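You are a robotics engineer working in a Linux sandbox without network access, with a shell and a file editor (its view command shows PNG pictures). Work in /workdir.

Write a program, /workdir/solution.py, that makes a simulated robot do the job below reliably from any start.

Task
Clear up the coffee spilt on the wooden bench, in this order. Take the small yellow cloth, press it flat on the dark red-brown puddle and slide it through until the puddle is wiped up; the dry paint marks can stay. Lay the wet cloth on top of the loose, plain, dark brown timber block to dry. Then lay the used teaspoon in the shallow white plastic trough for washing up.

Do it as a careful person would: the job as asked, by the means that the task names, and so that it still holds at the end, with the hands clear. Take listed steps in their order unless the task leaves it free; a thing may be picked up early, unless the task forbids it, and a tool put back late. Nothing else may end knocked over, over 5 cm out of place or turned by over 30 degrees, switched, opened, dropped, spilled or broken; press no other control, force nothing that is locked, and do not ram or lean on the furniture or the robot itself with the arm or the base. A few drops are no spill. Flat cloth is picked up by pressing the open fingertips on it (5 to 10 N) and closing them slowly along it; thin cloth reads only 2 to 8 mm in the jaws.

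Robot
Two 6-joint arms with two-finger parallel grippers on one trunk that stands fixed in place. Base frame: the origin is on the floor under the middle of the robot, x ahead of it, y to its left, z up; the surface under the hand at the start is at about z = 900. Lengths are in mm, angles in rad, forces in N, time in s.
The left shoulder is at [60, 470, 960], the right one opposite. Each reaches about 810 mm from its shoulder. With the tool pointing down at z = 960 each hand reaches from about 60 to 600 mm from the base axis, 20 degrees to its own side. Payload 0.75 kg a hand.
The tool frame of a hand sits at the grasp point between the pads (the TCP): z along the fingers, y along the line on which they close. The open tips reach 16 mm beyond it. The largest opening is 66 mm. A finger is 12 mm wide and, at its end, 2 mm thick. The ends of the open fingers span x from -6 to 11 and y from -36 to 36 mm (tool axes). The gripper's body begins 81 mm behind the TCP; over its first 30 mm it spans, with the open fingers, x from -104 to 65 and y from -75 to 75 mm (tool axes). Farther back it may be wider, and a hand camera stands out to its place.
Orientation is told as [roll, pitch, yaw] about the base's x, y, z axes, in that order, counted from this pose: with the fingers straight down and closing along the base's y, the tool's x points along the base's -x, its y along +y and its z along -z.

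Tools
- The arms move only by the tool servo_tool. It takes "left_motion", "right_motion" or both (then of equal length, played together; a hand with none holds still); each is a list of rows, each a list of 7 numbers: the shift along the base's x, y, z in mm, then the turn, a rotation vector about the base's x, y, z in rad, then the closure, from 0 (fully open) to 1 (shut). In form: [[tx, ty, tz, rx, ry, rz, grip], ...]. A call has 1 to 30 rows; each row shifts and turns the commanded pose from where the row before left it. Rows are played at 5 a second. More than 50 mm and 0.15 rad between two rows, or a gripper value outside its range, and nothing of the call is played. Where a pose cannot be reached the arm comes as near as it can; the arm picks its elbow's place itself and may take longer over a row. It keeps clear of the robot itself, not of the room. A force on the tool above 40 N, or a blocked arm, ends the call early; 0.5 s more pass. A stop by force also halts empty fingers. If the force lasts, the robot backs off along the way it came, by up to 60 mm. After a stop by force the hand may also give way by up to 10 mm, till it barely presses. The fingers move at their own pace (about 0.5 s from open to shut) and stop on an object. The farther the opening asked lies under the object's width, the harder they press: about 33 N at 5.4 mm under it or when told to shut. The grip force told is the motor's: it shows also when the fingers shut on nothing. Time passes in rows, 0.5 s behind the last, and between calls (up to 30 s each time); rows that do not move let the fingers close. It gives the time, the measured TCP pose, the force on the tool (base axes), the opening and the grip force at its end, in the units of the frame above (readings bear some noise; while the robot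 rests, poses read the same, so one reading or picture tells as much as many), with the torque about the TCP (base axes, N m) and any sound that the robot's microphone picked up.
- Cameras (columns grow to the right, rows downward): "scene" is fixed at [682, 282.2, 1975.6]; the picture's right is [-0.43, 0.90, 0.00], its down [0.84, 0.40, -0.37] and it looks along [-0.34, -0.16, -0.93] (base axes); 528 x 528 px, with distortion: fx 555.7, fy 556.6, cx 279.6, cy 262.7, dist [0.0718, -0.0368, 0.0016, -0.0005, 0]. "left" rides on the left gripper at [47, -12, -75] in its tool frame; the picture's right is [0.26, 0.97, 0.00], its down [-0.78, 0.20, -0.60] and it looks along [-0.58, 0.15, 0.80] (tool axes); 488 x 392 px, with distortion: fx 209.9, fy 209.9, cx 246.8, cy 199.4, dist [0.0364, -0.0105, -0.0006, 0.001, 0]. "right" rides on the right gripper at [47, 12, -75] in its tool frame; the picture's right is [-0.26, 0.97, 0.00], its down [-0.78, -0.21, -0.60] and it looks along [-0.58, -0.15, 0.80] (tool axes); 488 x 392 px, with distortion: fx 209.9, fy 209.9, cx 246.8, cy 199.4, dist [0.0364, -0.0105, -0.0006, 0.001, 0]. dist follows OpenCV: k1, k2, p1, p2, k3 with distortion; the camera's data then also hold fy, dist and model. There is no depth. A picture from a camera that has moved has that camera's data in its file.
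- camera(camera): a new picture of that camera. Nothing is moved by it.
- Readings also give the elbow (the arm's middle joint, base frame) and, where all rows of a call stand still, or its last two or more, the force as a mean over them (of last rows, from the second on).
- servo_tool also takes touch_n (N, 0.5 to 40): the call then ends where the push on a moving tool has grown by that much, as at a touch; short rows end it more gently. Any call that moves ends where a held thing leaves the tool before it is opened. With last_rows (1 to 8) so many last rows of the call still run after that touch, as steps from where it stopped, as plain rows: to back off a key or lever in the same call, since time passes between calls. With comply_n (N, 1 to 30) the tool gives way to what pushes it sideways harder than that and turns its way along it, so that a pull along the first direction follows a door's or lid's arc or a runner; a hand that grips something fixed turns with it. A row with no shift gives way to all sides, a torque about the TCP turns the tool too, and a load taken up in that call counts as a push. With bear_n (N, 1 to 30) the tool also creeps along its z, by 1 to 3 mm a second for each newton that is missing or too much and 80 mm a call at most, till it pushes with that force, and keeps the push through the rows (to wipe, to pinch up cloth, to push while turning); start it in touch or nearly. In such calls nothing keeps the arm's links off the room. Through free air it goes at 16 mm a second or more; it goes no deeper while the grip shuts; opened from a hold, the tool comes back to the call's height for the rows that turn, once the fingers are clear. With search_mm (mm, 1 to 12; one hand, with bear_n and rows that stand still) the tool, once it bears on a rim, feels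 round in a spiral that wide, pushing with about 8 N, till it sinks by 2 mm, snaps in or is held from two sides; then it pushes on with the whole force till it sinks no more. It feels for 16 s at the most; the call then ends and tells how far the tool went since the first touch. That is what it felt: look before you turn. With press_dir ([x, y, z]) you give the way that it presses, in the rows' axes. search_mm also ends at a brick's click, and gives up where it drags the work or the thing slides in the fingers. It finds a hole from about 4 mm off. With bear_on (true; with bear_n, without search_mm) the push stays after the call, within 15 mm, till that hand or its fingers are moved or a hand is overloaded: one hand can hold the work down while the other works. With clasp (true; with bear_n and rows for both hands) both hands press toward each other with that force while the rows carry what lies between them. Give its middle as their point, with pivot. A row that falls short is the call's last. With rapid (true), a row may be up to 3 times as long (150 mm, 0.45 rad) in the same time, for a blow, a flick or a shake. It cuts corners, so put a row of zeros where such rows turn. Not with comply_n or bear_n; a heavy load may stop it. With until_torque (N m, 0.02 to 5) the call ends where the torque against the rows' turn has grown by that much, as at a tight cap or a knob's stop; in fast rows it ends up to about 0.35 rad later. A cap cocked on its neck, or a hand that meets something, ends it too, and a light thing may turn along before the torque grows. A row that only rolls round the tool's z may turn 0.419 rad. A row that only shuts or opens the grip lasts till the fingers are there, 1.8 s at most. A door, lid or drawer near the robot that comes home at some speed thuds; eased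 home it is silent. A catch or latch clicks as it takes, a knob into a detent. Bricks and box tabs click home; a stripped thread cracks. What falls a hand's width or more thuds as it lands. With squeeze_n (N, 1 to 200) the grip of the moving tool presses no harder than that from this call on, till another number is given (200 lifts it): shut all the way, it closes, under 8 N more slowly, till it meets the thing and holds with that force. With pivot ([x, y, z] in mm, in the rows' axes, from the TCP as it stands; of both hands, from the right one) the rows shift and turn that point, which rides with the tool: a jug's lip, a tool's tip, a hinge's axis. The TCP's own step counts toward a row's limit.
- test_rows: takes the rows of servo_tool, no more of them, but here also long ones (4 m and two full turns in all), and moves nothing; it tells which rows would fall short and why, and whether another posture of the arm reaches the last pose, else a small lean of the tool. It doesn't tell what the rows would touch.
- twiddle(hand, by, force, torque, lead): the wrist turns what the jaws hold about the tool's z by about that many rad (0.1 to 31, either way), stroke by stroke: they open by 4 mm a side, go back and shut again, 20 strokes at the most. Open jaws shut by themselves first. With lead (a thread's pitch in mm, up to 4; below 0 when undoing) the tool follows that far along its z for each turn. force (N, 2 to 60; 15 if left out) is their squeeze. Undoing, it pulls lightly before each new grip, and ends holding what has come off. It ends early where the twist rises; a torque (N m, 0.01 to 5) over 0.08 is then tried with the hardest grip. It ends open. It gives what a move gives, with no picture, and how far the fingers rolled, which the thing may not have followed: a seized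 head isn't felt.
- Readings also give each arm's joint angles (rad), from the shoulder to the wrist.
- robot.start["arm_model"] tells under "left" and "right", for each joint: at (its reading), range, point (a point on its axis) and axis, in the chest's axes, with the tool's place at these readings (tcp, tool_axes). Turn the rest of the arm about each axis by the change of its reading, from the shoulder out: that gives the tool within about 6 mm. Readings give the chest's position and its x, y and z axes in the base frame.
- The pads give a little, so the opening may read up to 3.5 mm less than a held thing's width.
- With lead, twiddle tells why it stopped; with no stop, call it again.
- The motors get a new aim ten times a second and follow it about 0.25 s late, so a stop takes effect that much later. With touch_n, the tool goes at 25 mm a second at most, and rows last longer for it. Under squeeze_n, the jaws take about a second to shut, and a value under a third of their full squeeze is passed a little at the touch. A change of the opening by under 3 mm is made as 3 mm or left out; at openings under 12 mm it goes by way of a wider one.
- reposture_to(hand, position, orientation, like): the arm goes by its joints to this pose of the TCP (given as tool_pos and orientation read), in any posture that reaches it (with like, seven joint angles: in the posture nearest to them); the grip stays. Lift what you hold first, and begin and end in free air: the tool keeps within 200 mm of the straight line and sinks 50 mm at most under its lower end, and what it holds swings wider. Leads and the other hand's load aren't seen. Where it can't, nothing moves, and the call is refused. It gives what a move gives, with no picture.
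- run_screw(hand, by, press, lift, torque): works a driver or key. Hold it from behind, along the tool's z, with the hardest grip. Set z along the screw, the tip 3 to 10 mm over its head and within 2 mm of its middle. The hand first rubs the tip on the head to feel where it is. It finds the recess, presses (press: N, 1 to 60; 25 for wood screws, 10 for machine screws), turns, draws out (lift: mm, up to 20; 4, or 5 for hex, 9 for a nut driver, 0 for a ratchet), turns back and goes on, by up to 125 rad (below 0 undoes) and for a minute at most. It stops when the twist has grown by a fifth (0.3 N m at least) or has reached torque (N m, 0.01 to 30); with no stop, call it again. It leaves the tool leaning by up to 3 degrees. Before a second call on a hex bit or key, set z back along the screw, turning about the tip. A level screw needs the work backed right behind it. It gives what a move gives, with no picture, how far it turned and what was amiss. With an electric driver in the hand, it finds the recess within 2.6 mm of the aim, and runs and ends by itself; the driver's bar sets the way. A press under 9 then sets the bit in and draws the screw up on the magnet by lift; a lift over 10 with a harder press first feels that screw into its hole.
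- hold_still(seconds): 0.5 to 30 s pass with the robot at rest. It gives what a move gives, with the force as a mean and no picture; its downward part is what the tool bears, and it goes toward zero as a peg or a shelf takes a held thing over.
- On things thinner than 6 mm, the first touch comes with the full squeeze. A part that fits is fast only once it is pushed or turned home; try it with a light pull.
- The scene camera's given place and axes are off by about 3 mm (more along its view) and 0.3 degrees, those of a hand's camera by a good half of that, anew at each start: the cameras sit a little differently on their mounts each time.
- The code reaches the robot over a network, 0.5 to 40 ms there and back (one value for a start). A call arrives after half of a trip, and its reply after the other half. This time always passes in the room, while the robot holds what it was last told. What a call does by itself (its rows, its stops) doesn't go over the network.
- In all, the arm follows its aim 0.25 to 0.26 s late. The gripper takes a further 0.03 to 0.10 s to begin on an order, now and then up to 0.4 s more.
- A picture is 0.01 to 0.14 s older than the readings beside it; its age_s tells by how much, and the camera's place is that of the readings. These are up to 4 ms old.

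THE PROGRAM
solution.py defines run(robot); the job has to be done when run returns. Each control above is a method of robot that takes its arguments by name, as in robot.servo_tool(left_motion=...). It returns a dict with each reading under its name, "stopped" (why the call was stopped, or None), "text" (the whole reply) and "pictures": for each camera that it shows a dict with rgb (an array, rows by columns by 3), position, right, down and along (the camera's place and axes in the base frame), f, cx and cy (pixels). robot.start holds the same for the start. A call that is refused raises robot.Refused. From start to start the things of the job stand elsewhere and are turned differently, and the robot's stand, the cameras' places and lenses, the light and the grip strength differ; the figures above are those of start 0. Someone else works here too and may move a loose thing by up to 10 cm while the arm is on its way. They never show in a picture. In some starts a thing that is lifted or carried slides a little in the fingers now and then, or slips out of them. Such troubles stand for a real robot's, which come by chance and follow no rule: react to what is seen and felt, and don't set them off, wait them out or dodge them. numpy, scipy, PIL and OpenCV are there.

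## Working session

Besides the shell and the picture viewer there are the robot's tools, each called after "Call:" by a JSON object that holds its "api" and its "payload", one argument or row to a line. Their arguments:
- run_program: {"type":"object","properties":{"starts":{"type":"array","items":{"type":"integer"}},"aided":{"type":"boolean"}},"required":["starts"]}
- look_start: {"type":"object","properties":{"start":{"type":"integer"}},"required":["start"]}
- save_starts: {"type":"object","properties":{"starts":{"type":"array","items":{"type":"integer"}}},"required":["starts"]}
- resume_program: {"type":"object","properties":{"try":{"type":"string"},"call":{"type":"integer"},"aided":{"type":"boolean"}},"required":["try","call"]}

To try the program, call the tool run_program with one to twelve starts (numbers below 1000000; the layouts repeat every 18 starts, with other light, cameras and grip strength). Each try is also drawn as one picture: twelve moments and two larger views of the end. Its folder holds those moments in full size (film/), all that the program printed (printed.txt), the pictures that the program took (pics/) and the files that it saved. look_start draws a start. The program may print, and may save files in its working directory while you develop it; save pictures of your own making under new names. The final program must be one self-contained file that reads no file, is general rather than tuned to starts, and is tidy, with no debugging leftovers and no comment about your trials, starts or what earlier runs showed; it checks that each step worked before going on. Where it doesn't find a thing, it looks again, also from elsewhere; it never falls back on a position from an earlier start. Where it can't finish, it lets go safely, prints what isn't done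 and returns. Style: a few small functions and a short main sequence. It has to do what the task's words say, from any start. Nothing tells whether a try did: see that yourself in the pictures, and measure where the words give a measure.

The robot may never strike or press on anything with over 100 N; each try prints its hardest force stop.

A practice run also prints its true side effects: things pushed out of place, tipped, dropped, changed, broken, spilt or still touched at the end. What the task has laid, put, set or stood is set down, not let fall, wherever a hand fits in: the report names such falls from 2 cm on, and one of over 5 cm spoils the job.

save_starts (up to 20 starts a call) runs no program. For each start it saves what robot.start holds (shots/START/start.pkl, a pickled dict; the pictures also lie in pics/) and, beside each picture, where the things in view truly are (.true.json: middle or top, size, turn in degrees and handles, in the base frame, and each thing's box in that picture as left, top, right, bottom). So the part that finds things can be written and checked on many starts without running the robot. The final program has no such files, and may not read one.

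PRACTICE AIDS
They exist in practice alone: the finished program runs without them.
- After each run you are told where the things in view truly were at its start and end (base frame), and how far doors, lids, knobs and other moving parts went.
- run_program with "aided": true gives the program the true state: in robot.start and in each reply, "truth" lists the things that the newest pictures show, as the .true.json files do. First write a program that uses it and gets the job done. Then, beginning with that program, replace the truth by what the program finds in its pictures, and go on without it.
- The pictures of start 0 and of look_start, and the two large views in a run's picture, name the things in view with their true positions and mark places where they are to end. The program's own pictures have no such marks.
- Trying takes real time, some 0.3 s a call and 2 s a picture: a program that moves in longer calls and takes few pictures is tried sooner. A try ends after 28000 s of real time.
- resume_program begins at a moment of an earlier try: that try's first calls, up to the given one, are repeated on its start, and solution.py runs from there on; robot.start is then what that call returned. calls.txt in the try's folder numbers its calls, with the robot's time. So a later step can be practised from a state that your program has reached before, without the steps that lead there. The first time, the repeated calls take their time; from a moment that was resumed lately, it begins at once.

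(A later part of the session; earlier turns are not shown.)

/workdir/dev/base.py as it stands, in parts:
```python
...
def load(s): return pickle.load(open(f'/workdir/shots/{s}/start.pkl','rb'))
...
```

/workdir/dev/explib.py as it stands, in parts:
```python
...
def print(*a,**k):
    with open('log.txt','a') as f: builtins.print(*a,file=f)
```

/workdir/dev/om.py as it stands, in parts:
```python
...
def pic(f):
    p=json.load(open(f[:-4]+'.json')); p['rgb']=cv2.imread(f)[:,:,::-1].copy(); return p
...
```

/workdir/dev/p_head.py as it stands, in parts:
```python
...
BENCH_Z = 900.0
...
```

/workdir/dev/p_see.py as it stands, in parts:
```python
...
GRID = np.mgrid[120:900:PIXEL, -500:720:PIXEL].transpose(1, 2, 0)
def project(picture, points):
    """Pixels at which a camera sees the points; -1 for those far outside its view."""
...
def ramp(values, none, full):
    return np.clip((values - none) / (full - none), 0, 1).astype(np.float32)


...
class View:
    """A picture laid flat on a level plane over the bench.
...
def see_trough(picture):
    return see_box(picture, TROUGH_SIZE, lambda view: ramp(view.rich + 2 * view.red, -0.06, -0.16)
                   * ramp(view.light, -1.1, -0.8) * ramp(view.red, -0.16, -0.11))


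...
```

```bash
cd /workdir/dev; ls; cat p_head.py p_see.py
```

```text
base.py
e1.py
e2.py
e3.py
e4.py
e5.py
e6.py
explib.py
fm.py
m.png
mont.py
o.png
o1.png
om.py
p_dev.py
p_head.py
p_move.py
p_see.py
scenes0.png
scenes1.png
scenes2.png
stats.py
ts.sh
tsee.py
vb.py
vd.py
"""Wipe up the coffee with the cloth, lay the cloth on the block, lay the spoon in the trough.

Lengths are in mm and angles in rad, in the robot's base frame.
"""
from collections import namedtuple

import cv2
import numpy as np
from scipy.spatial.transform import Rotation

BENCH_Z = 900.0
CLOTH_SIDE = 90.0
BLOCK_SIZE = (160.0, 70.0, 45.0)
TROUGH_SIZE = (225.0, 150.0, 50.0)
SPOON_SIZE = (140.0, 29.0, 14.0)
UP = np.array([0.0, 0.0, 1.0])

Thing = namedtuple("Thing", "xy yaw outline")


def heading(yaw):
    return np.array([np.cos(yaw), np.sin(yaw)])


def bearing(vector):
    return np.arctan2(vector[1], vector[0])


def wrap(angle, period=2 * np.pi):
    return (angle + period / 2) % period - period / 2


def distance(a, b):
    return np.linalg.norm(np.subtract(a, b), axis=-1)


def own_axes(thing, xy):
    """Where xy lies along and across a thing, from its middle."""
    return (xy - thing.xy) @ np.array([heading(thing.yaw), heading(thing.yaw + np.pi / 2)]).T


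# ---------------------------------------------------------------- seeing

PIXEL = 2.0
GRID = np.mgrid[120:900:PIXEL, -500:720:PIXEL].transpose(1, 2, 0)


def project(picture, points):
    """Pixels at which a camera sees the points; -1 for those far outside its view."""
    axes = np.array([picture["right"], picture["down"], picture["along"]])
    local = (points - np.asarray(picture["position"])) @ axes.T
    x, y = (local[..., i] / np.maximum(local[..., 2], 1.0) for i in (0, 1))
    k1, k2, p1, p2, k3 = picture.get("dist", np.zeros(5))
    r2 = x * x + y * y
    gain = 1 + r2 * (k1 + r2 * (k2 + r2 * k3))
    u = (x * gain + 2 * p1 * x * y + p2 * (r2 + 2 * x * x)) * picture["f"] + picture["cx"]
    v = (y * gain + 2 * p2 * x * y + p1 * (r2 + 2 * y * y)) * picture.get("fy", picture["f"]) + picture["cy"]
    return np.where((r2 < 2.5)[..., None], np.stack([u, v], -1), -1).astype(np.float32)


def ramp(values, none, full):
    return np.clip((values - none) / (full - none), 0, 1).astype(np.float32)


def disc(diameter):
    size = int(diameter / PIXEL) | 1
    return cv2.getStructuringElement(cv2.MORPH_ELLIPSE, (size, size))


def opened(mask, diameter):
    return cv2.morphologyEx(mask.astype(np.uint8), cv2.MORPH_OPEN, disc(diameter)) > 0


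def grown(mask, by):
    return cv2.dilate(mask.astype(np.uint8), disc(2 * by)) > 0


def blobs(mask):
    """The connected patches of a mask, the largest first."""
    count, labels, stats, _ = cv2.connectedComponentsWithStats(mask.astype(np.uint8))
    order = sorted(range(1, count), key=lambda i: -stats[i, cv2.CC_STAT_AREA])
    return [labels == i for i in order[:12]]


def area(mask):
    return mask.sum() * PIXEL ** 2


class View:
    """A picture laid flat on a level plane over the bench.

    Colours are told against the bench's own wood, which takes out light and colour cast:
    light (brighter), rich (more saturated) and red (hue towards red, away from yellow).
    """

    def __init__(self, picture, height=0.0):
        pixels = project(picture, np.dstack([GRID, np.full(GRID.shape[:2], BENCH_Z + height)]))
        smooth = cv2.GaussianBlur(picture["rgb"].astype(np.float32), (0, 0), 0.6)
        flat = cv2.remap(smooth, pixels, None, cv2.INTER_LINEAR, borderValue=(-1, -1, -1))
        rows, columns = smooth.shape[:2]
        self.seen = ((pixels >= 0) & (pixels <= (columns - 1, rows - 1))).all(-1)
        r, g, b = np.log(np.maximum(flat, 0) + 4).transpose(2, 0, 1)
        colour = np.dstack([g, 0.47 * (r - g) + 0.88 * (g - b), 0.88 * (r - g) - 0.47 * (g - b)])
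        woody = self.seen & (g > 3.7) & (abs(colour[..., 1] - 0.5) < 0.25) & (abs(colour[..., 2]) < 0.12)
        if woody.any():
            colour -= np.median(colour[woody], axis=0)
        self.light, self.rich, self.red = colour.transpose(2, 0, 1)
        self.wood = self.seen & (self.light > -0.9) & (abs(self.red) < 0.07) & (abs(self.rich - 0.1) < 0.22)
        self.bench = np.zeros_like(self.wood)
        for patch in blobs(opened(self.wood & (self.light > -0.5) & (self.rich > -0.08), 14))[:1]:
            self.bench = ((GRID >= GRID[patch].min(0)) & (GRID <= GRID[patch].max(0))).all(-1)


def box_shape(size):
    return lambda along, across: (abs(along) <= size[0] / 2) & (abs(across) <= size[1] / 2)


def bowl_shape(along, across):
    return np.hypot((along - 47) / 23, across / 14) <= 1


def handle_shape(along, across):
    return (abs(along + 24) <= 44) & (abs(across) <= 3.5)


def match(parts, allowed, least, turn=np.pi):
    """The pose at which each part's shape best covers its likeness map while a rim round it stays clear."""
    offsets = np.mgrid[-150:151:PIXEL, -150:151:PIXEL].transpose(1, 2, 0)
    best, best_score = None, least
    for yaw in np.arange(0, turn, np.radians(4)):
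        shapes = [shape(offsets @ heading(yaw), offsets @ heading(yaw + np.pi / 2)) for _, shape in parts]
        whole = np.any(shapes, axis=0)
        score = allowed.astype(np.float32)
        for (likeness, _), inside in zip(parts, shapes):
            rim = grown(inside, 11) & ~whole
            kernel = inside / inside.sum() - rim / rim.sum()
            contrast = cv2.filter2D(likeness, -1, kernel, borderType=cv2.BORDER_CONSTANT)
            score *= np.maximum(contrast, 0) ** (1 / len(parts))
        cell = np.unravel_index(score.argmax(), score.shape)
        if score[cell] > best_score:
            best, best_score = Thing(GRID[cell], yaw, GRID[cell] + offsets[whole]), score[cell]
    DEBUG['score'] = best_score
    return best


def see_box(picture, size, colour):
    """A box's footprint has its colour at the level of its top, and that or shade at the level of its foot."""
    top, foot = View(picture, size[2]), View(picture)
    likeness = colour(top) * np.maximum(colour(foot), ramp(foot.light, -0.5, -0.8)) * top.seen
    return match([(likeness, box_shape(size))], top.bench, 0.4)


def see_block(picture):
    return see_box(picture, BLOCK_SIZE, lambda view: ramp(view.red, 0.02, 0.06) * ramp(view.red, 0.3, 0.2)
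                   * ramp(view.rich, -0.25, -0.15) * ramp(view.light, -1.3, -0.9))


def see_trough(picture):
    return see_box(picture, TROUGH_SIZE, lambda view: ramp(view.rich + 2 * view.red, -0.06, -0.16)
                   * ramp(view.light, -1.1, -0.8) * ramp(view.red, -0.16, -0.11))


def see_spoon(picture):
    """The spoon is slim and grey; unlike a paint mark, its bowl mirrors light and dark."""
    view = View(picture, SPOON_SIZE[2] / 2)
    grey = ramp(view.rich, 0.05, -0.25) * ramp(view.red, -0.2, -0.12) * ramp(view.light, -1.1, -0.7)
    slim = cv2.morphologyEx(grey, cv2.MORPH_TOPHAT, disc(40))
    dark = cv2.morphologyEx(view.light, cv2.MORPH_BLACKHAT, disc(30))
    mirror = slim * ramp(cv2.dilate(dark, disc(14)), 0.25, 0.5)
    return match([(slim, handle_shape), (mirror, bowl_shape)], view.bench, 0.1, 2 * np.pi)


def see_cloth(picture, height=0.0):
    view = View(picture, height + 4)
    yellow = view.bench & (view.rich > 0.12) & (view.red < -0.07) & (view.light > -0.5)
    for patch in blobs(opened(yellow, 10))[:1]:
        if area(patch) > 1500:
            xy, _, angle = cv2.minAreaRect(GRID[patch].astype(np.float32))
            return Thing(np.array(xy), np.radians(angle), GRID[patch])


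def see_puddle(picture):
    view = View(picture)
    coffee = view.bench & (view.red > 0.18) & (view.rich > 0.2) & (view.light < -0.7)
    for patch in blobs(coffee):
        if area(patch) > 300 and view.wood[grown(patch, 20) & ~grown(patch, 8)].mean() > 0.7:
            return Thing(GRID[patch].mean(0), 0.0, GRID[patch])
```

```bash
cd /workdir/dev; cat p_move.py e6.py p_dev.py
```

```text
# ---------------------------------------------------------------- moving

FINGERS_DOWN = np.diag([-1.0, 1.0, -1.0])
FINGERTIP = np.array([3.0, 0.0, 16.0])
WRIST = np.array([0.0, 0.0, -200.0])
WRIST_REACH = 586.0
OPENING = 66.0
CARRY = 150.0


class Stuck(Exception):
    """A step cannot be finished."""


class Upset(Exception):
    """A move was cut short: the held thing slipped out, or the hand met something."""


def tool_axes(angles):
    return Rotation.from_euler("xyz", angles).as_matrix() @ FINGERS_DOWN


def above(xy, height):
    return np.array([xy[0], xy[1], BENCH_Z + height])


class Arm:
    """One arm. Its poses are told by the fingertips' place and the tool's roll, pitch and yaw."""

    def __init__(self, robot, hand):
        self.robot, self.hand = robot, hand
        self.reading = robot.start
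        self.shoulder = np.add(robot.start["chest position"], robot.start["arm_model"][hand]["point"][1])
        self.side = np.sign(self.shoulder[1])
        self.grip = 0.0
        self.holding = False

    @property
    def angles(self):
        return np.array(self.reading[self.hand + "_orientation"], float)

    @property
    def tip(self):
        return self.reading[self.hand + "_tool_pos"] + tool_axes(self.angles) @ FINGERTIP

    @property
    def width(self):
        return self.reading[self.hand + "_width"]

    def outward(self, xy):
        return bearing(xy[:2] - self.shoulder[:2])

    def reaches(self, tip, angles):
        return distance(tip + tool_axes(angles) @ (WRIST - FINGERTIP), self.shoulder) <= WRIST_REACH

    def pitch_to_reach(self, tip, yaw, most):
        """The most upright tool angles that reach a point, or None."""
        for tilt in np.arange(0, most + 0.005, 0.01):
            if self.reaches(tip, (0, -tilt, yaw)):
                return np.array([0, -tilt, yaw])

    def picture(self, camera=None):
        camera = camera or self.hand
        return self.robot.camera(camera=camera)["pictures"][camera]

    def play(self, rows, **options):
        rows = np.array(rows, float)
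        for first in range(0, len(rows), 30):
            self.reading = self.robot.servo_tool(**{self.hand + "_motion": rows[first:first + 30].tolist()}, **options)
            if self.reading["stopped"]:
                raise Upset(self.reading["stopped"])

    def shift(self, by, step=30.0, **options):
        count = max(1, int(np.ceil(np.linalg.norm(by) / step)))
        self.play([[*np.divide(by, count), 0, 0, 0, self.grip]] * count, **options)

    def glide(self, tip, angles, step=35.0):
        """One straight move, turning the way that keeps the wrist inside its range."""
        first, last = self.angles, np.array(angles, float)
        for pose, place in ((first, self.tip), (last, tip)):
            pose[2] = self.outward(place) + wrap(pose[2] - self.outward(place))
        count = int(max(distance(tip, self.tip) / step, distance(first, last) / 0.12)) + 1
        axes = [tool_axes(between) for between in np.linspace(first, last, count + 1)]
        self.play([[*((tip - self.tip) / count - (new - old) @ FINGERTIP),
                    *Rotation.from_matrix(new @ old.T).as_rotvec(), self.grip]
                   for old, new in zip(axes, axes[1:])])

    def go(self, tip, angles=None, step=35.0, within=4.0):
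        """Move, then make up for what the soft joints fall short by."""
        angles = self.angles if angles is None else angles
        for _ in range(3):
            self.glide(tip, angles, step)
            if distance(self.tip, tip) < within:
                break

    def rise(self, height):
        if self.tip[2] < BENCH_Z + height - 10:
            self.go(above(self.tip, height), step=15, within=15)

    def park(self):
        """Out to the arm's own side, clear of the bench as the scene camera sees it."""
        height, yaw = CARRY if self.holding else CARRY + 70, self.side * 0.7
        self.rise(CARRY - 40)
        self.go(above(self.shoulder[:2] + 350 * heading(yaw), height), (0, 0, yaw), within=30)

    def press(self, force, rows=10):
        self.play([[0, 0, 0, 0, 0, 0, self.grip]] * rows, bear_n=force, press_dir=[0, 0, -1])

    def jaws(self, opening, rows=1, **options):
        grips = np.linspace(self.grip, 1 - opening / OPENING, rows + 1)[1:]
        self.grip = grips[-1]
        self.holding = False
        self.play([[0, 0, 0, 0, 0, 0, grip] for grip in grips], **options)


def pinch_place(arm, cloth, span=70):
    options = []
    for yaw in arm.outward(cloth.xy) + np.radians(np.arange(-50, 51, 3)):
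        along, across = own_axes(cloth._replace(yaw=yaw), cloth.outline).T
        for back in range(0, 60, 2):
            band = across[abs(along + back) < 2]
            if len(band) and np.ptp(band) <= span:
                xy = cloth.xy - back * heading(yaw) + (band.min() + band.max()) / 2 * heading(yaw + np.pi / 2)
                options.append((distance(xy, cloth.xy), xy, yaw))
                break
    return min(options, key=lambda option: option[0])[1:]
def say(n,t): log('   SAW',n,None if t is None else (t.xy.round(), round(np.degrees(t.yaw)), DEBUG.pop('score',None))); return t
def run(robot):
    L,R=Arm(robot,'left'),Arm(robot,'right')
    V=int(robot.start['pictures']['scene']['f']*10)%2
    sq=[4,8,14][int(robot.start['pictures']['scene']['position'][0]*10)%3]
    log('VARIANT',V,sq)
    L.park(); R.park()
    p=L.picture('scene')
    cloth,puddle,block,spoon,trough=[say(f.__name__,f(p)) for f in (see_cloth,see_puddle,see_block,see_spoon,see_trough)]
    if V:
        yaw=L.outward(cloth.xy); xy=cloth.xy-8*heading(yaw); a=L.pitch_to_reach(above(xy,10),yaw,0.85)
        if a is None: a=np.array([0,-0.85,yaw])
        L.jaws(16); L.go(above(xy-30*heading(yaw),90),a,within=20); L.go(above(xy-15*heading(yaw),45),a); say('hand',see_cloth(L.picture()))
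        L.go(above(xy,20),a,step=12); L.press(4)
        L.shift([*(np.array([490,cloth.xy[1]+70])-cloth.xy),0],step=12,bear_n=4,press_dir=[0,0,-1]); L.park(); L.jaws(66)
        cloth=say('cloth',see_cloth(L.picture('scene')))
    xy,yaw=pinch_place(L,cloth,74); a=L.pitch_to_reach(above(xy,20),yaw,0.85); log('pinch',xy,np.degrees(a))
    L.go(above(xy-20*heading(yaw),90),a,within=20); L.go(above(xy-10*heading(yaw),45),a); c2=say('hand',see_cloth(L.picture()))
    L.go(above(xy,15),a,step=12); L.press(6); L.picture()
    L.jaws(0,rows=12,bear_n=6,press_dir=[0,0,-1],squeeze_n=200); L.holding=True
    L.shift([*(-15*heading(yaw)),50],step=10); L.go(above(xy-60*heading(yaw),110),a,within=20); L.picture()
    pts=np.vstack([t.outline for t in (block,spoon,trough) if t])
    def clear(yaw):
        al,ac=own_axes(Thing(puddle.xy,yaw,None),pts).T
        return min(np.hypot(np.maximum(abs(al)-65,0),ac).min(),80)
    yaw=max(L.outward(puddle.xy)+np.radians(np.arange(-110,111,10)),key=lambda y:clear(y)-3*abs(y-L.outward(puddle.xy))); log('wipe yaw',np.degrees(yaw),clear(yaw))
    for k,lane in enumerate([0,15,-15,0]):
        s=puddle.xy+42*heading(yaw)+lane*heading(yaw+np.pi/2)
        L.go(above(s+35*heading(yaw),85),(0,0,yaw),within=10); L.go(above(s,16),(0,0,yaw),step=15,within=8); L.press(4,rows=5)
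        L.shift([*(-110*heading(yaw)),0],step=10,bear_n=4); L.rise(85)
        if k>=1: L.park(); L.picture('scene')
    block=say('block',see_block(L.picture('scene')))
    yaw=L.outward(block.xy)+wrap(block.yaw-L.outward(block.xy),np.pi); xy=block.xy-10*heading(yaw)
    L.go(above(xy,45+95),(0,0,yaw)); say('hand',see_block(L.picture())); L.picture('scene')
    L.go(above(xy,45+10),(0,0,yaw),step=12); L.jaws(60,rows=6); L.rise(140); L.picture(); L.park(); L.picture('scene')
    spoon=say('spoon',see_spoon(L.picture('scene'))); xy=spoon.xy-8*heading(spoon.yaw)
    for A in (R,L):
        yaw=A.outward(xy)+wrap(spoon.yaw-A.outward(xy),np.pi); a=A.pitch_to_reach(above(xy,30),yaw,0.44)
        if a is not None: break
    A.jaws(66); A.go(above(xy-30*heading(yaw),110),a,within=20); A.go(above(xy-30*heading(yaw),70),a); s2=say('hand',see_spoon(A.picture()))
    if s2 and distance(s2.xy,spoon.xy)<30: xy=s2.xy-8*heading(s2.yaw)
    A.jaws(36); A.go(above(xy,20),a,step=15,within=2.5); A.picture(); A.shift([0,0,-12],step=6); A.press(2); A.picture()
    A.jaws(0,rows=3,squeeze_n=sq); A.shift([0,0,0]); A.holding=True; A.picture()
    A.rise(75); A.picture(); A.shift([0,0,0]);A.shift([30,0,0]);A.shift([-30,0,0]); A.picture()
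    if A is R:
        yaw=A.outward(trough.xy)+wrap(trough.yaw-A.outward(trough.xy),np.pi); a=np.array([0,a[1],yaw]); xy=trough.xy
        A.go(above(xy,80),a); A.picture(); A.picture('scene')
    A.go(above(xy,22),a,step=12); A.press(2); A.jaws(30,rows=3); A.rise(90); A.picture(); A.park(); A.picture('scene')
    A.jaws(0,squeeze_n=sq); A.shift([0,0,0]); A.jaws(30); A.jaws(0,squeeze_n=200); A.shift([0,0,0])
# ---- dev harness
import builtins, json, traceback
DEBUG = {}
np.set_printoptions(precision=1, suppress=True, linewidth=200)
def log(*a):
    with open('log.txt', 'a') as f: builtins.print(*a, file=f)
class Spy:
    def __init__(s, robot):
        s.r = robot; s.start = robot.start; s.Refused = robot.Refused; s.n = 0; s.tag = ''; s.pics = []; s.last = {}
        s.note(robot.start)
    def note(s, r):
        for t in r.get('truth') or []:
            if 'centre' in t and 'moves' not in t:
                n = {'tack cloth': 'cloth', 'dark timber offcut': 'block', 'teaspoon': 'spoon', 'paste trough': 'trough'}.get(t['name'])
                if not n: continue
                key = ([int(v) for v in t['centre']], t.get('yaw'), t.get('tilt'), t.get('top_z'), t.get('lies_open'))
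                if s.last.get(n) != key:
                    s.last[n] = key
                    extra = ''
                    if n == 'cloth': o = np.array(t['own_corners']); extra = 'spread %d low %d' % (np.linalg.norm(o[:, None] - o, axis=-1).max(), o[:, 2].min())
                    log('      TRUE', n, *[k for k in key if k is not None], extra)
    def camera(s, camera):
        r = s.r.camera(camera=camera); s.n += 1
        import sys
        f = sys._getframe(); names = []
        while f and len(names) < 6: names.append(f.f_code.co_name); f = f.f_back
        s.pics.append({'n': s.n, 'camera': camera, 'where': names[2:], 'tag': DEBUG.get('tag'), 'pos': list(map(float, r['pictures'][camera]['position'])), 'truth': r.get('truth'), 'last': dict(s.last)})
        log(s.n, 'PIC', len(s.pics), camera, names[2:5]); s.note(r)
        json.dump(s.pics, open('pics.json', 'w'))
        return r
    def servo_tool(s, **k):
        r = s.r.servo_tool(**k); s.n += 1
        h = 'left' if 'left_motion' in k else 'right'; rows = np.array(k[h + '_motion'])
        tip = r[h + '_tool_pos'] + tool_axes(r[h + '_orientation']) @ FINGERTIP
        log(s.n, h[0], 't%.0f' % r['t'], len(rows), 'd', rows[:, :3].sum(0).round().astype(int), '->', tip.round().astype(int), np.degrees(r[h + '_orientation']).round().astype(int), 'F', np.round(r[h + '_wrist_force']).astype(int), 'w', r[h + '_width'], 'g', r[h + '_grasp_force'], *['%s=%s' % (a, b) for a, b in k.items() if 'motion' not in a and a != 'press_dir'], ('STOP ' + r['stopped']) if r['stopped'] else '')
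        return r
    def hold_still(s, **k):
        s.n += 1; return s.r.hold_still(**k)
_run = run
def run(robot):
    try: _run(Spy(robot))
    except Exception: log(traceback.format_exc()); raise
```

```bash
cd /workdir/dev; cat base.py tsee.py ts.sh mont.py om.py fm.py; ls ../runs; ls ../runs/011_start0 ../runs/011_start0/pics
```

```text
import numpy as np, cv2, pickle, json
from scipy.spatial.transform import Rotation as Rot
DOWN=np.diag([-1.,1.,-1.])
def rot_of(rpy): return Rot.from_euler('xyz',rpy).as_matrix()@DOWN
def rpy_of(R): return Rot.from_matrix(R@DOWN).as_euler('xyz')
def pose(r,h): return np.array(r[h+'_tool_pos'],float),rot_of(r[h+'_orientation'])
def Kof(p): return np.array([[p['f'],0,p['cx']],[0,p.get('fy',p['f']),p['cy']],[0,0,1.]])
def Rof(p): return np.array([p['right'],p['down'],p['along']],float)
def project(p,X):
    X=np.asarray(X,float); c=(X-np.array(p['position']))@Rof(p).T
    x,y=c[...,0]/c[...,2],c[...,1]/c[...,2]
    k1,k2,p1,p2,k3=p['dist']; r2=x*x+y*y; g=1+r2*(k1+r2*(k2+r2*k3))
    u=x*g+2*p1*x*y+p2*(r2+2*x*x); v=y*g+p1*(r2+2*y*y)+2*p2*x*y
    return np.stack([u*p['f']+p['cx'],v*p.get('fy',p['f'])+p['cy']],-1)
def ortho(p,z,x0,x1,y0,y1,res):
    xs=np.arange(x1,x0,-res); ys=np.arange(y1,y0,-res)
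    X,Y=np.meshgrid(xs,ys,indexing='ij')
    uv=project(p,np.stack([X,Y,np.full_like(X,z,dtype=float)],-1)).astype(np.float32)
    return cv2.remap(p['rgb'],uv[...,0],uv[...,1],cv2.INTER_CUBIC)
def load(s): return pickle.load(open(f'/workdir/shots/{s}/start.pkl','rb'))
def truth(s):
    seen={}
    for c in ['scene','left','right']:
        for t in json.load(open(f'/workdir/shots/{s}/pics/000_{c}.true.json'))['things']:
            if 'centre' in t and 'moves' not in t: seen.setdefault(t['name'],t)
    return seen
import sys,time
from base import load,truth
DEBUG={}
exec(open('p_head.py').read()+open('p_see.py').read())
np.set_printoptions(precision=2,suppress=True,linewidth=200)
res={}
for s in range(78):
    p=load(s)['pictures']['scene']; t=truth(s)
    for k in range(s%18,78,18):
        for n,v in truth(k).items(): t.setdefault(n,v)
    t['puddle']={'centre':[400,t['tack cloth']['centre'][1]+26],'yaw':0}
    for n,f,per in [('dark timber offcut',see_block,180),('paste trough',see_trough,180),('teaspoon',see_spoon,360),('tack cloth',see_cloth,90),('puddle',see_puddle,360)]:
        if len(sys.argv)>1 and sys.argv[1] not in n: continue
        t0=time.time(); r=f(p); dt=time.time()-t0
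        if r is None: print(s,n,'NONE'); continue
        if n not in t: continue
        e=r.xy-t[n]['centre'][:2]; a=wrap(np.degrees(r.yaw)-t[n].get('yaw',0),per); sc=DEBUG.pop('score',None) or 4*len(r.outline)
        res.setdefault(n,[]).append([np.hypot(*e),abs(a),sc,dt])
        if np.hypot(*e)>14 or abs(a)>8: print(s,n,e,round(a),round(float(sc),2))
for n,v in res.items(): print(n,*np.percentile(v,[0,10,50,90,100],axis=0).T)
python3 tsee.py $1 | awk '{printf "%s | ", $0} END {print ""}' | sed 's/dark timber offcut/B/g; s/paste trough/T/g; s/teaspoon/S/g; s/  */ /g'
import sys,cv2,numpy as np,glob,os
# usage: mont.py run cols scale pattern...
run=sys.argv[1]; cols=int(sys.argv[2]); sc=float(sys.argv[3])
fs=[]
for p in sys.argv[4:]: fs+=sorted(glob.glob(f'/workdir/runs/{run}*/pics/{p}.png'))
ims=[]
for f in fs:
    im=cv2.imread(f); im=cv2.resize(im,None,fx=sc,fy=sc,interpolation=cv2.INTER_AREA if sc<1 else cv2.INTER_CUBIC)
    cv2.putText(im,f.split('/')[3].split('start')[1]+':'+os.path.basename(f)[:-4],(3,14),0,0.45,(0,255,255),1); ims.append(im)
H=max(i.shape[0] for i in ims);W=max(i.shape[1] for i in ims)
rows=-(-len(ims)//cols); out=np.zeros((rows*H,cols*W,3),np.uint8)
for k,i in enumerate(ims): out[k//cols*H:k//cols*H+i.shape[0],k%cols*W:k%cols*W+i.shape[1]]=i
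cv2.imwrite('/workdir/dev/m.png',out); print(out.shape,len(ims))
import sys,glob,json,os,cv2,numpy as np
sys.path.insert(0,'/workdir/dev')
from base import *
def pic(f):
    p=json.load(open(f[:-4]+'.json')); p['rgb']=cv2.imread(f)[:,:,::-1].copy(); return p
if __name__=='__main__':
    # om.py run cols x0 x1 y0 y1 res z patterns
    run=sys.argv[1]; cols=int(sys.argv[2]); x0,x1,y0,y1,res,z=map(float,sys.argv[3:9]); ims=[]
    for pat in sys.argv[9:]:
        for f in sorted(glob.glob(f'/workdir/runs/{run}*/pics/{pat}.png')):
            im=ortho(pic(f),z,x0,x1,y0,y1,res)[:,:,::-1].copy()
            cv2.putText(im,f.split('/')[3].split('start')[1]+':'+os.path.basename(f)[:-4],(3,14),0,0.45,(0,255,255),1); ims.append(im)
    while len(ims)%cols: ims.append(ims[0]*0)
    out=np.vstack([np.hstack(ims[i:i+cols]) for i in range(0,len(ims),cols)]); cv2.imwrite('/workdir/dev/o.png',out); print(out.shape)
from base import *
import sys
rows=[]
for s in map(int,sys.argv[1:]):
    p=load(s)['pictures']['scene']
    im=ortho(p,905,170,830,-330,600,2.0).astype(np.float32)
    l=np.log(cv2.GaussianBlur(im,(0,0),0.8)+4); f=np.stack([l[...,1],l[...,0]-l[...,1],l[...,2]-l[...,1]],-1)
    w=np.median(f[im.sum(-1)>60],0); f-=w
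    g=lambda x,k: cv2.applyColorMap(np.clip(128+x*k,0,255).astype(np.uint8),cv2.COLORMAP_TURBO)
    rows.append(np.hstack([im[:,:,::-1].astype(np.uint8),g(f[...,1],500),g(f[...,2],300)]))
cv2.imwrite('o.png',np.vstack(rows))
002_start0
003_start0
003_start5
003_start6
003_start7
004_start5
005_start7
006_start5
007_start5
011_start0
011_start12
011_start3
011_start4
011_start8
011_start9
../runs/011_start0:
calls.txt
film
film.png
log.txt
pics
pics.json
printed.txt
solution.py

../runs/011_start0/pics:
000_left.json
000_left.png
000_right.json
000_right.png
000_scene.json
000_scene.png
004_scene.json
004_scene.png
009_left.json
009_left.png
019_scene.json
019_scene.png
024_left.json
024_left.png
027_left.json
027_left.png
032_left.json
032_left.png
056_scene.json
056_scene.png
070_scene.json
070_scene.png
082_scene.json
082_scene.png
083_scene.json
083_scene.png
086_left.json
086_left.png
087_scene.json
087_scene.png
093_left.json
093_left.png
095_scene.json
095_scene.png
096_scene.json
096_scene.png
101_right.json
101_right.png
105_right.json
105_right.png
109_right.json
109_right.png
112_right.json
112_right.png
114_right.json
114_right.png
119_right.json
119_right.png
122_right.json
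122_right.png
123_scene.json
123_scene.png
129_right.json
129_right.png
133_scene.json
133_scene.png
```

```bash
cd /workdir/dev; for s in 0 3 4 8 9 12; do ls ../runs/011_start$s/pics/*scene.png | xargs -n1 basename | tr '\n' ' '; echo; done; python3 mont.py 011 3 1.0 '00[345]_scene'
```

```text
000_scene.png 004_scene.png 019_scene.png 056_scene.png 070_scene.png 082_scene.png 083_scene.png 087_scene.png 095_scene.png 096_scene.png 123_scene.png 133_scene.png 
000_scene.png 003_scene.png 042_scene.png 055_scene.png 068_scene.png 069_scene.png 073_scene.png 081_scene.png 082_scene.png 117_scene.png 
000_scene.png 003_scene.png 039_scene.png 052_scene.png 065_scene.png 066_scene.png 070_scene.png 078_scene.png 079_scene.png 116_scene.png 
000_scene.png 004_scene.png 019_scene.png 056_scene.png 069_scene.png 081_scene.png 082_scene.png 086_scene.png 094_scene.png 095_scene.png 132_scene.png 
000_scene.png 004_scene.png 040_scene.png 053_scene.png 066_scene.png 067_scene.png 071_scene.png 080_scene.png 081_scene.png 
000_scene.png 003_scene.png 018_scene.png 053_scene.png 064_scene.png 075_scene.png 076_scene.png 080_scene.png 088_scene.png 089_scene.png 
(1056, 1584, 3) 6
```

View /workdir/dev/m.png

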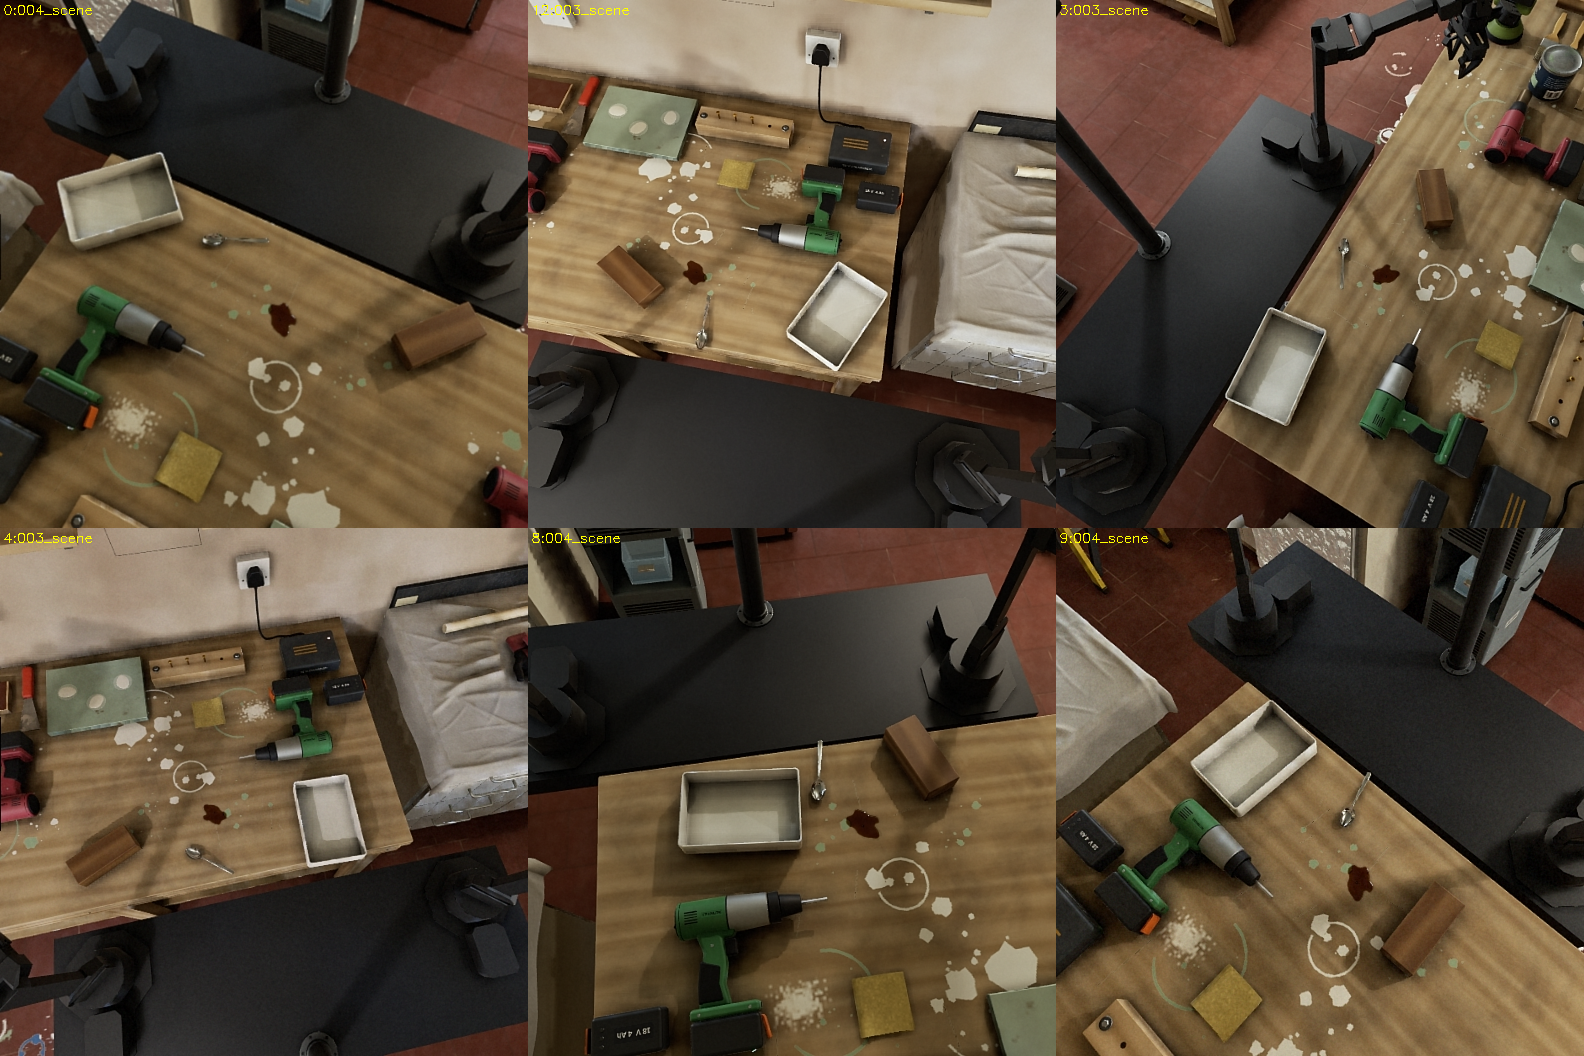

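```bash
cd /workdir/dev; cat > lib.py <<'E'
import sys,glob,json,os,time
from om import pic
from base import load,truth
DEBUG={}
exec(open('/workdir/dev/p_head.py').read()+open('/workdir/dev/p_see.py').read())
np.set_printoptions(precision=2,suppress=True,linewidth=200)
NAMES={'tack cloth':'cloth','dark timber offcut':'block','teaspoon':'spoon','paste trough':'trough'}
def runpics(run,cam=None):
    for d in sorted(glob.glob(f'/workdir/runs/{run}*')):
        if not os.path.exists(d+'/pics.json'): continue
        known={}
        for e in json.load(open(d+'/pics.json')):
            f=d+'/pics/%03d_%s.png'%(e['n'],e['camera'])
            now={NAMES[t['name']]:t for t in e.get('truth') or [] if t['name'] in NAMES and 'centre' in t and 'moves' not in t}
            known.update(now)
            if os.path.exists(f) and (cam is None or e['camera'] in cam): yield d.split('/')[-1],e['n'],f,dict(known),e
def show(m,k=255,off=0): return cv2.applyColorMap(np.clip(off+m*k,0,255).astype(np.uint8),cv2.COLORMAP_TURBO)[::-1,::-1]
def flat(p,h=0): return cv2.remap(p['rgb'],project(p,np.dstack([GRID,np.full(GRID.shape[:2],BENCH_Z+h)])),None,cv2.INTER_LINEAR)[::-1,::-1,::-1]
E
cat > t1.py <<'E'
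from lib import *
rows=[];seen=set()
for run,n,f,t,e in runpics('011',['scene']):
    if run in seen: continue
    seen.add(run); p=pic(f); v=View(p,50)
    c=lambda m: m[150:,300:]
    rows.append(np.vstack([c(flat(p,50)),c(show(v.light,128,128)),c(show(v.rich,250,160)),c(show(v.red,600,128))]))
cv2.imwrite('o.png',np.hstack(rows))
E
python3 t1.py
```

```text
(no output)
```

View /workdir/dev/o.png

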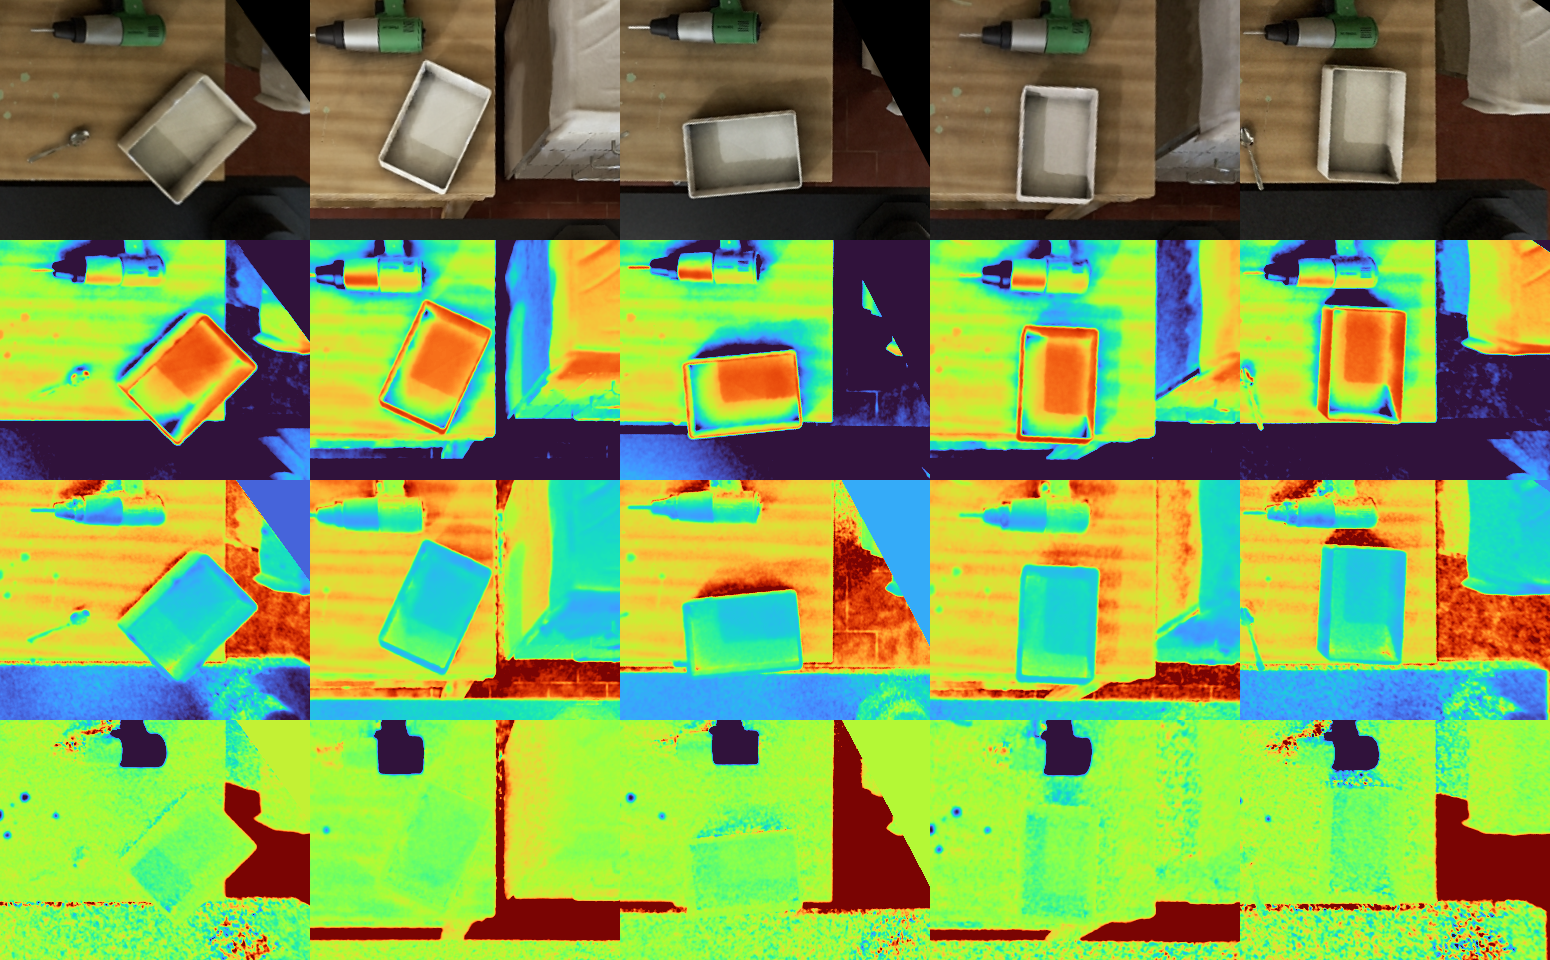

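```bash
cd /workdir/dev; cat > t1.py <<'E'
from lib import *
rows=[];seen=set()
col=lambda view: ramp(view.rich + 2 * view.red, -0.06, -0.16)* ramp(view.light, -1.1, -0.8) * ramp(view.red, -0.16, -0.11)
for run,n,f,t,e in runpics('011',['scene']):
    if run in seen: continue
    seen.add(run); p=pic(f); v=View(p,50); w=View(p)
    c=lambda m: m[190:,330:]
    r=see_trough(p); print(run,n,r and (r.xy,np.degrees(r.yaw)),DEBUG['score'],t['trough']['centre'],t['trough']['yaw'],t['trough'].get('size'))
    rows.append(np.vstack([c(flat(p,50)),c(show(col(v))),c(show(col(w))),c(show(v.bench*1.0))]))
cv2.imwrite('o.png',np.hstack(rows))
E
python3 t1.py; ls ../runs/011_start3/pics | head -30; python3 -c "
import json;print([(e['n'],e['camera']) for e in json.load(open('/workdir/runs/011_start3/pics.json'))])"
```

```text
000_left.json
000_left.png
000_right.json
000_right.png
000_scene.json
000_scene.png
003_scene.json
003_scene.png
009_left.json
009_left.png
014_left.json
014_left.png
019_left.json
019_left.png
042_scene.json
042_scene.png
055_scene.json
055_scene.png
068_scene.json
068_scene.png
069_scene.json
069_scene.png
072_left.json
072_left.png
073_scene.json
073_scene.png
079_left.json
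079_left.png
081_scene.json
081_scene.png
[(3, 'scene'), (8, 'left'), (12, 'left'), (16, 'left'), (35, 'scene'), (45, 'scene'), (55, 'scene'), (56, 'scene'), (59, 'left'), (60, 'scene'), (65, 'left'), (67, 'scene'), (68, 'scene'), (73, 'left'), (76, 'left'), (79, 'left'), (82, 'left'), (85, 'left'), (89, 'left'), (96, 'left'), (99, 'scene')]Traceback (most recent call last):
  File "/workdir/dev/t1.py", line 8, in <module>
    r=see_trough(p); print(run,n,r and (r.xy,np.degrees(r.yaw)),DEBUG['score'],t['trough']['centre'],t['trough']['yaw'],t['trough'].get('size'))
                                                                               ~^^^^^^^^^^
KeyError: 'trough'
```

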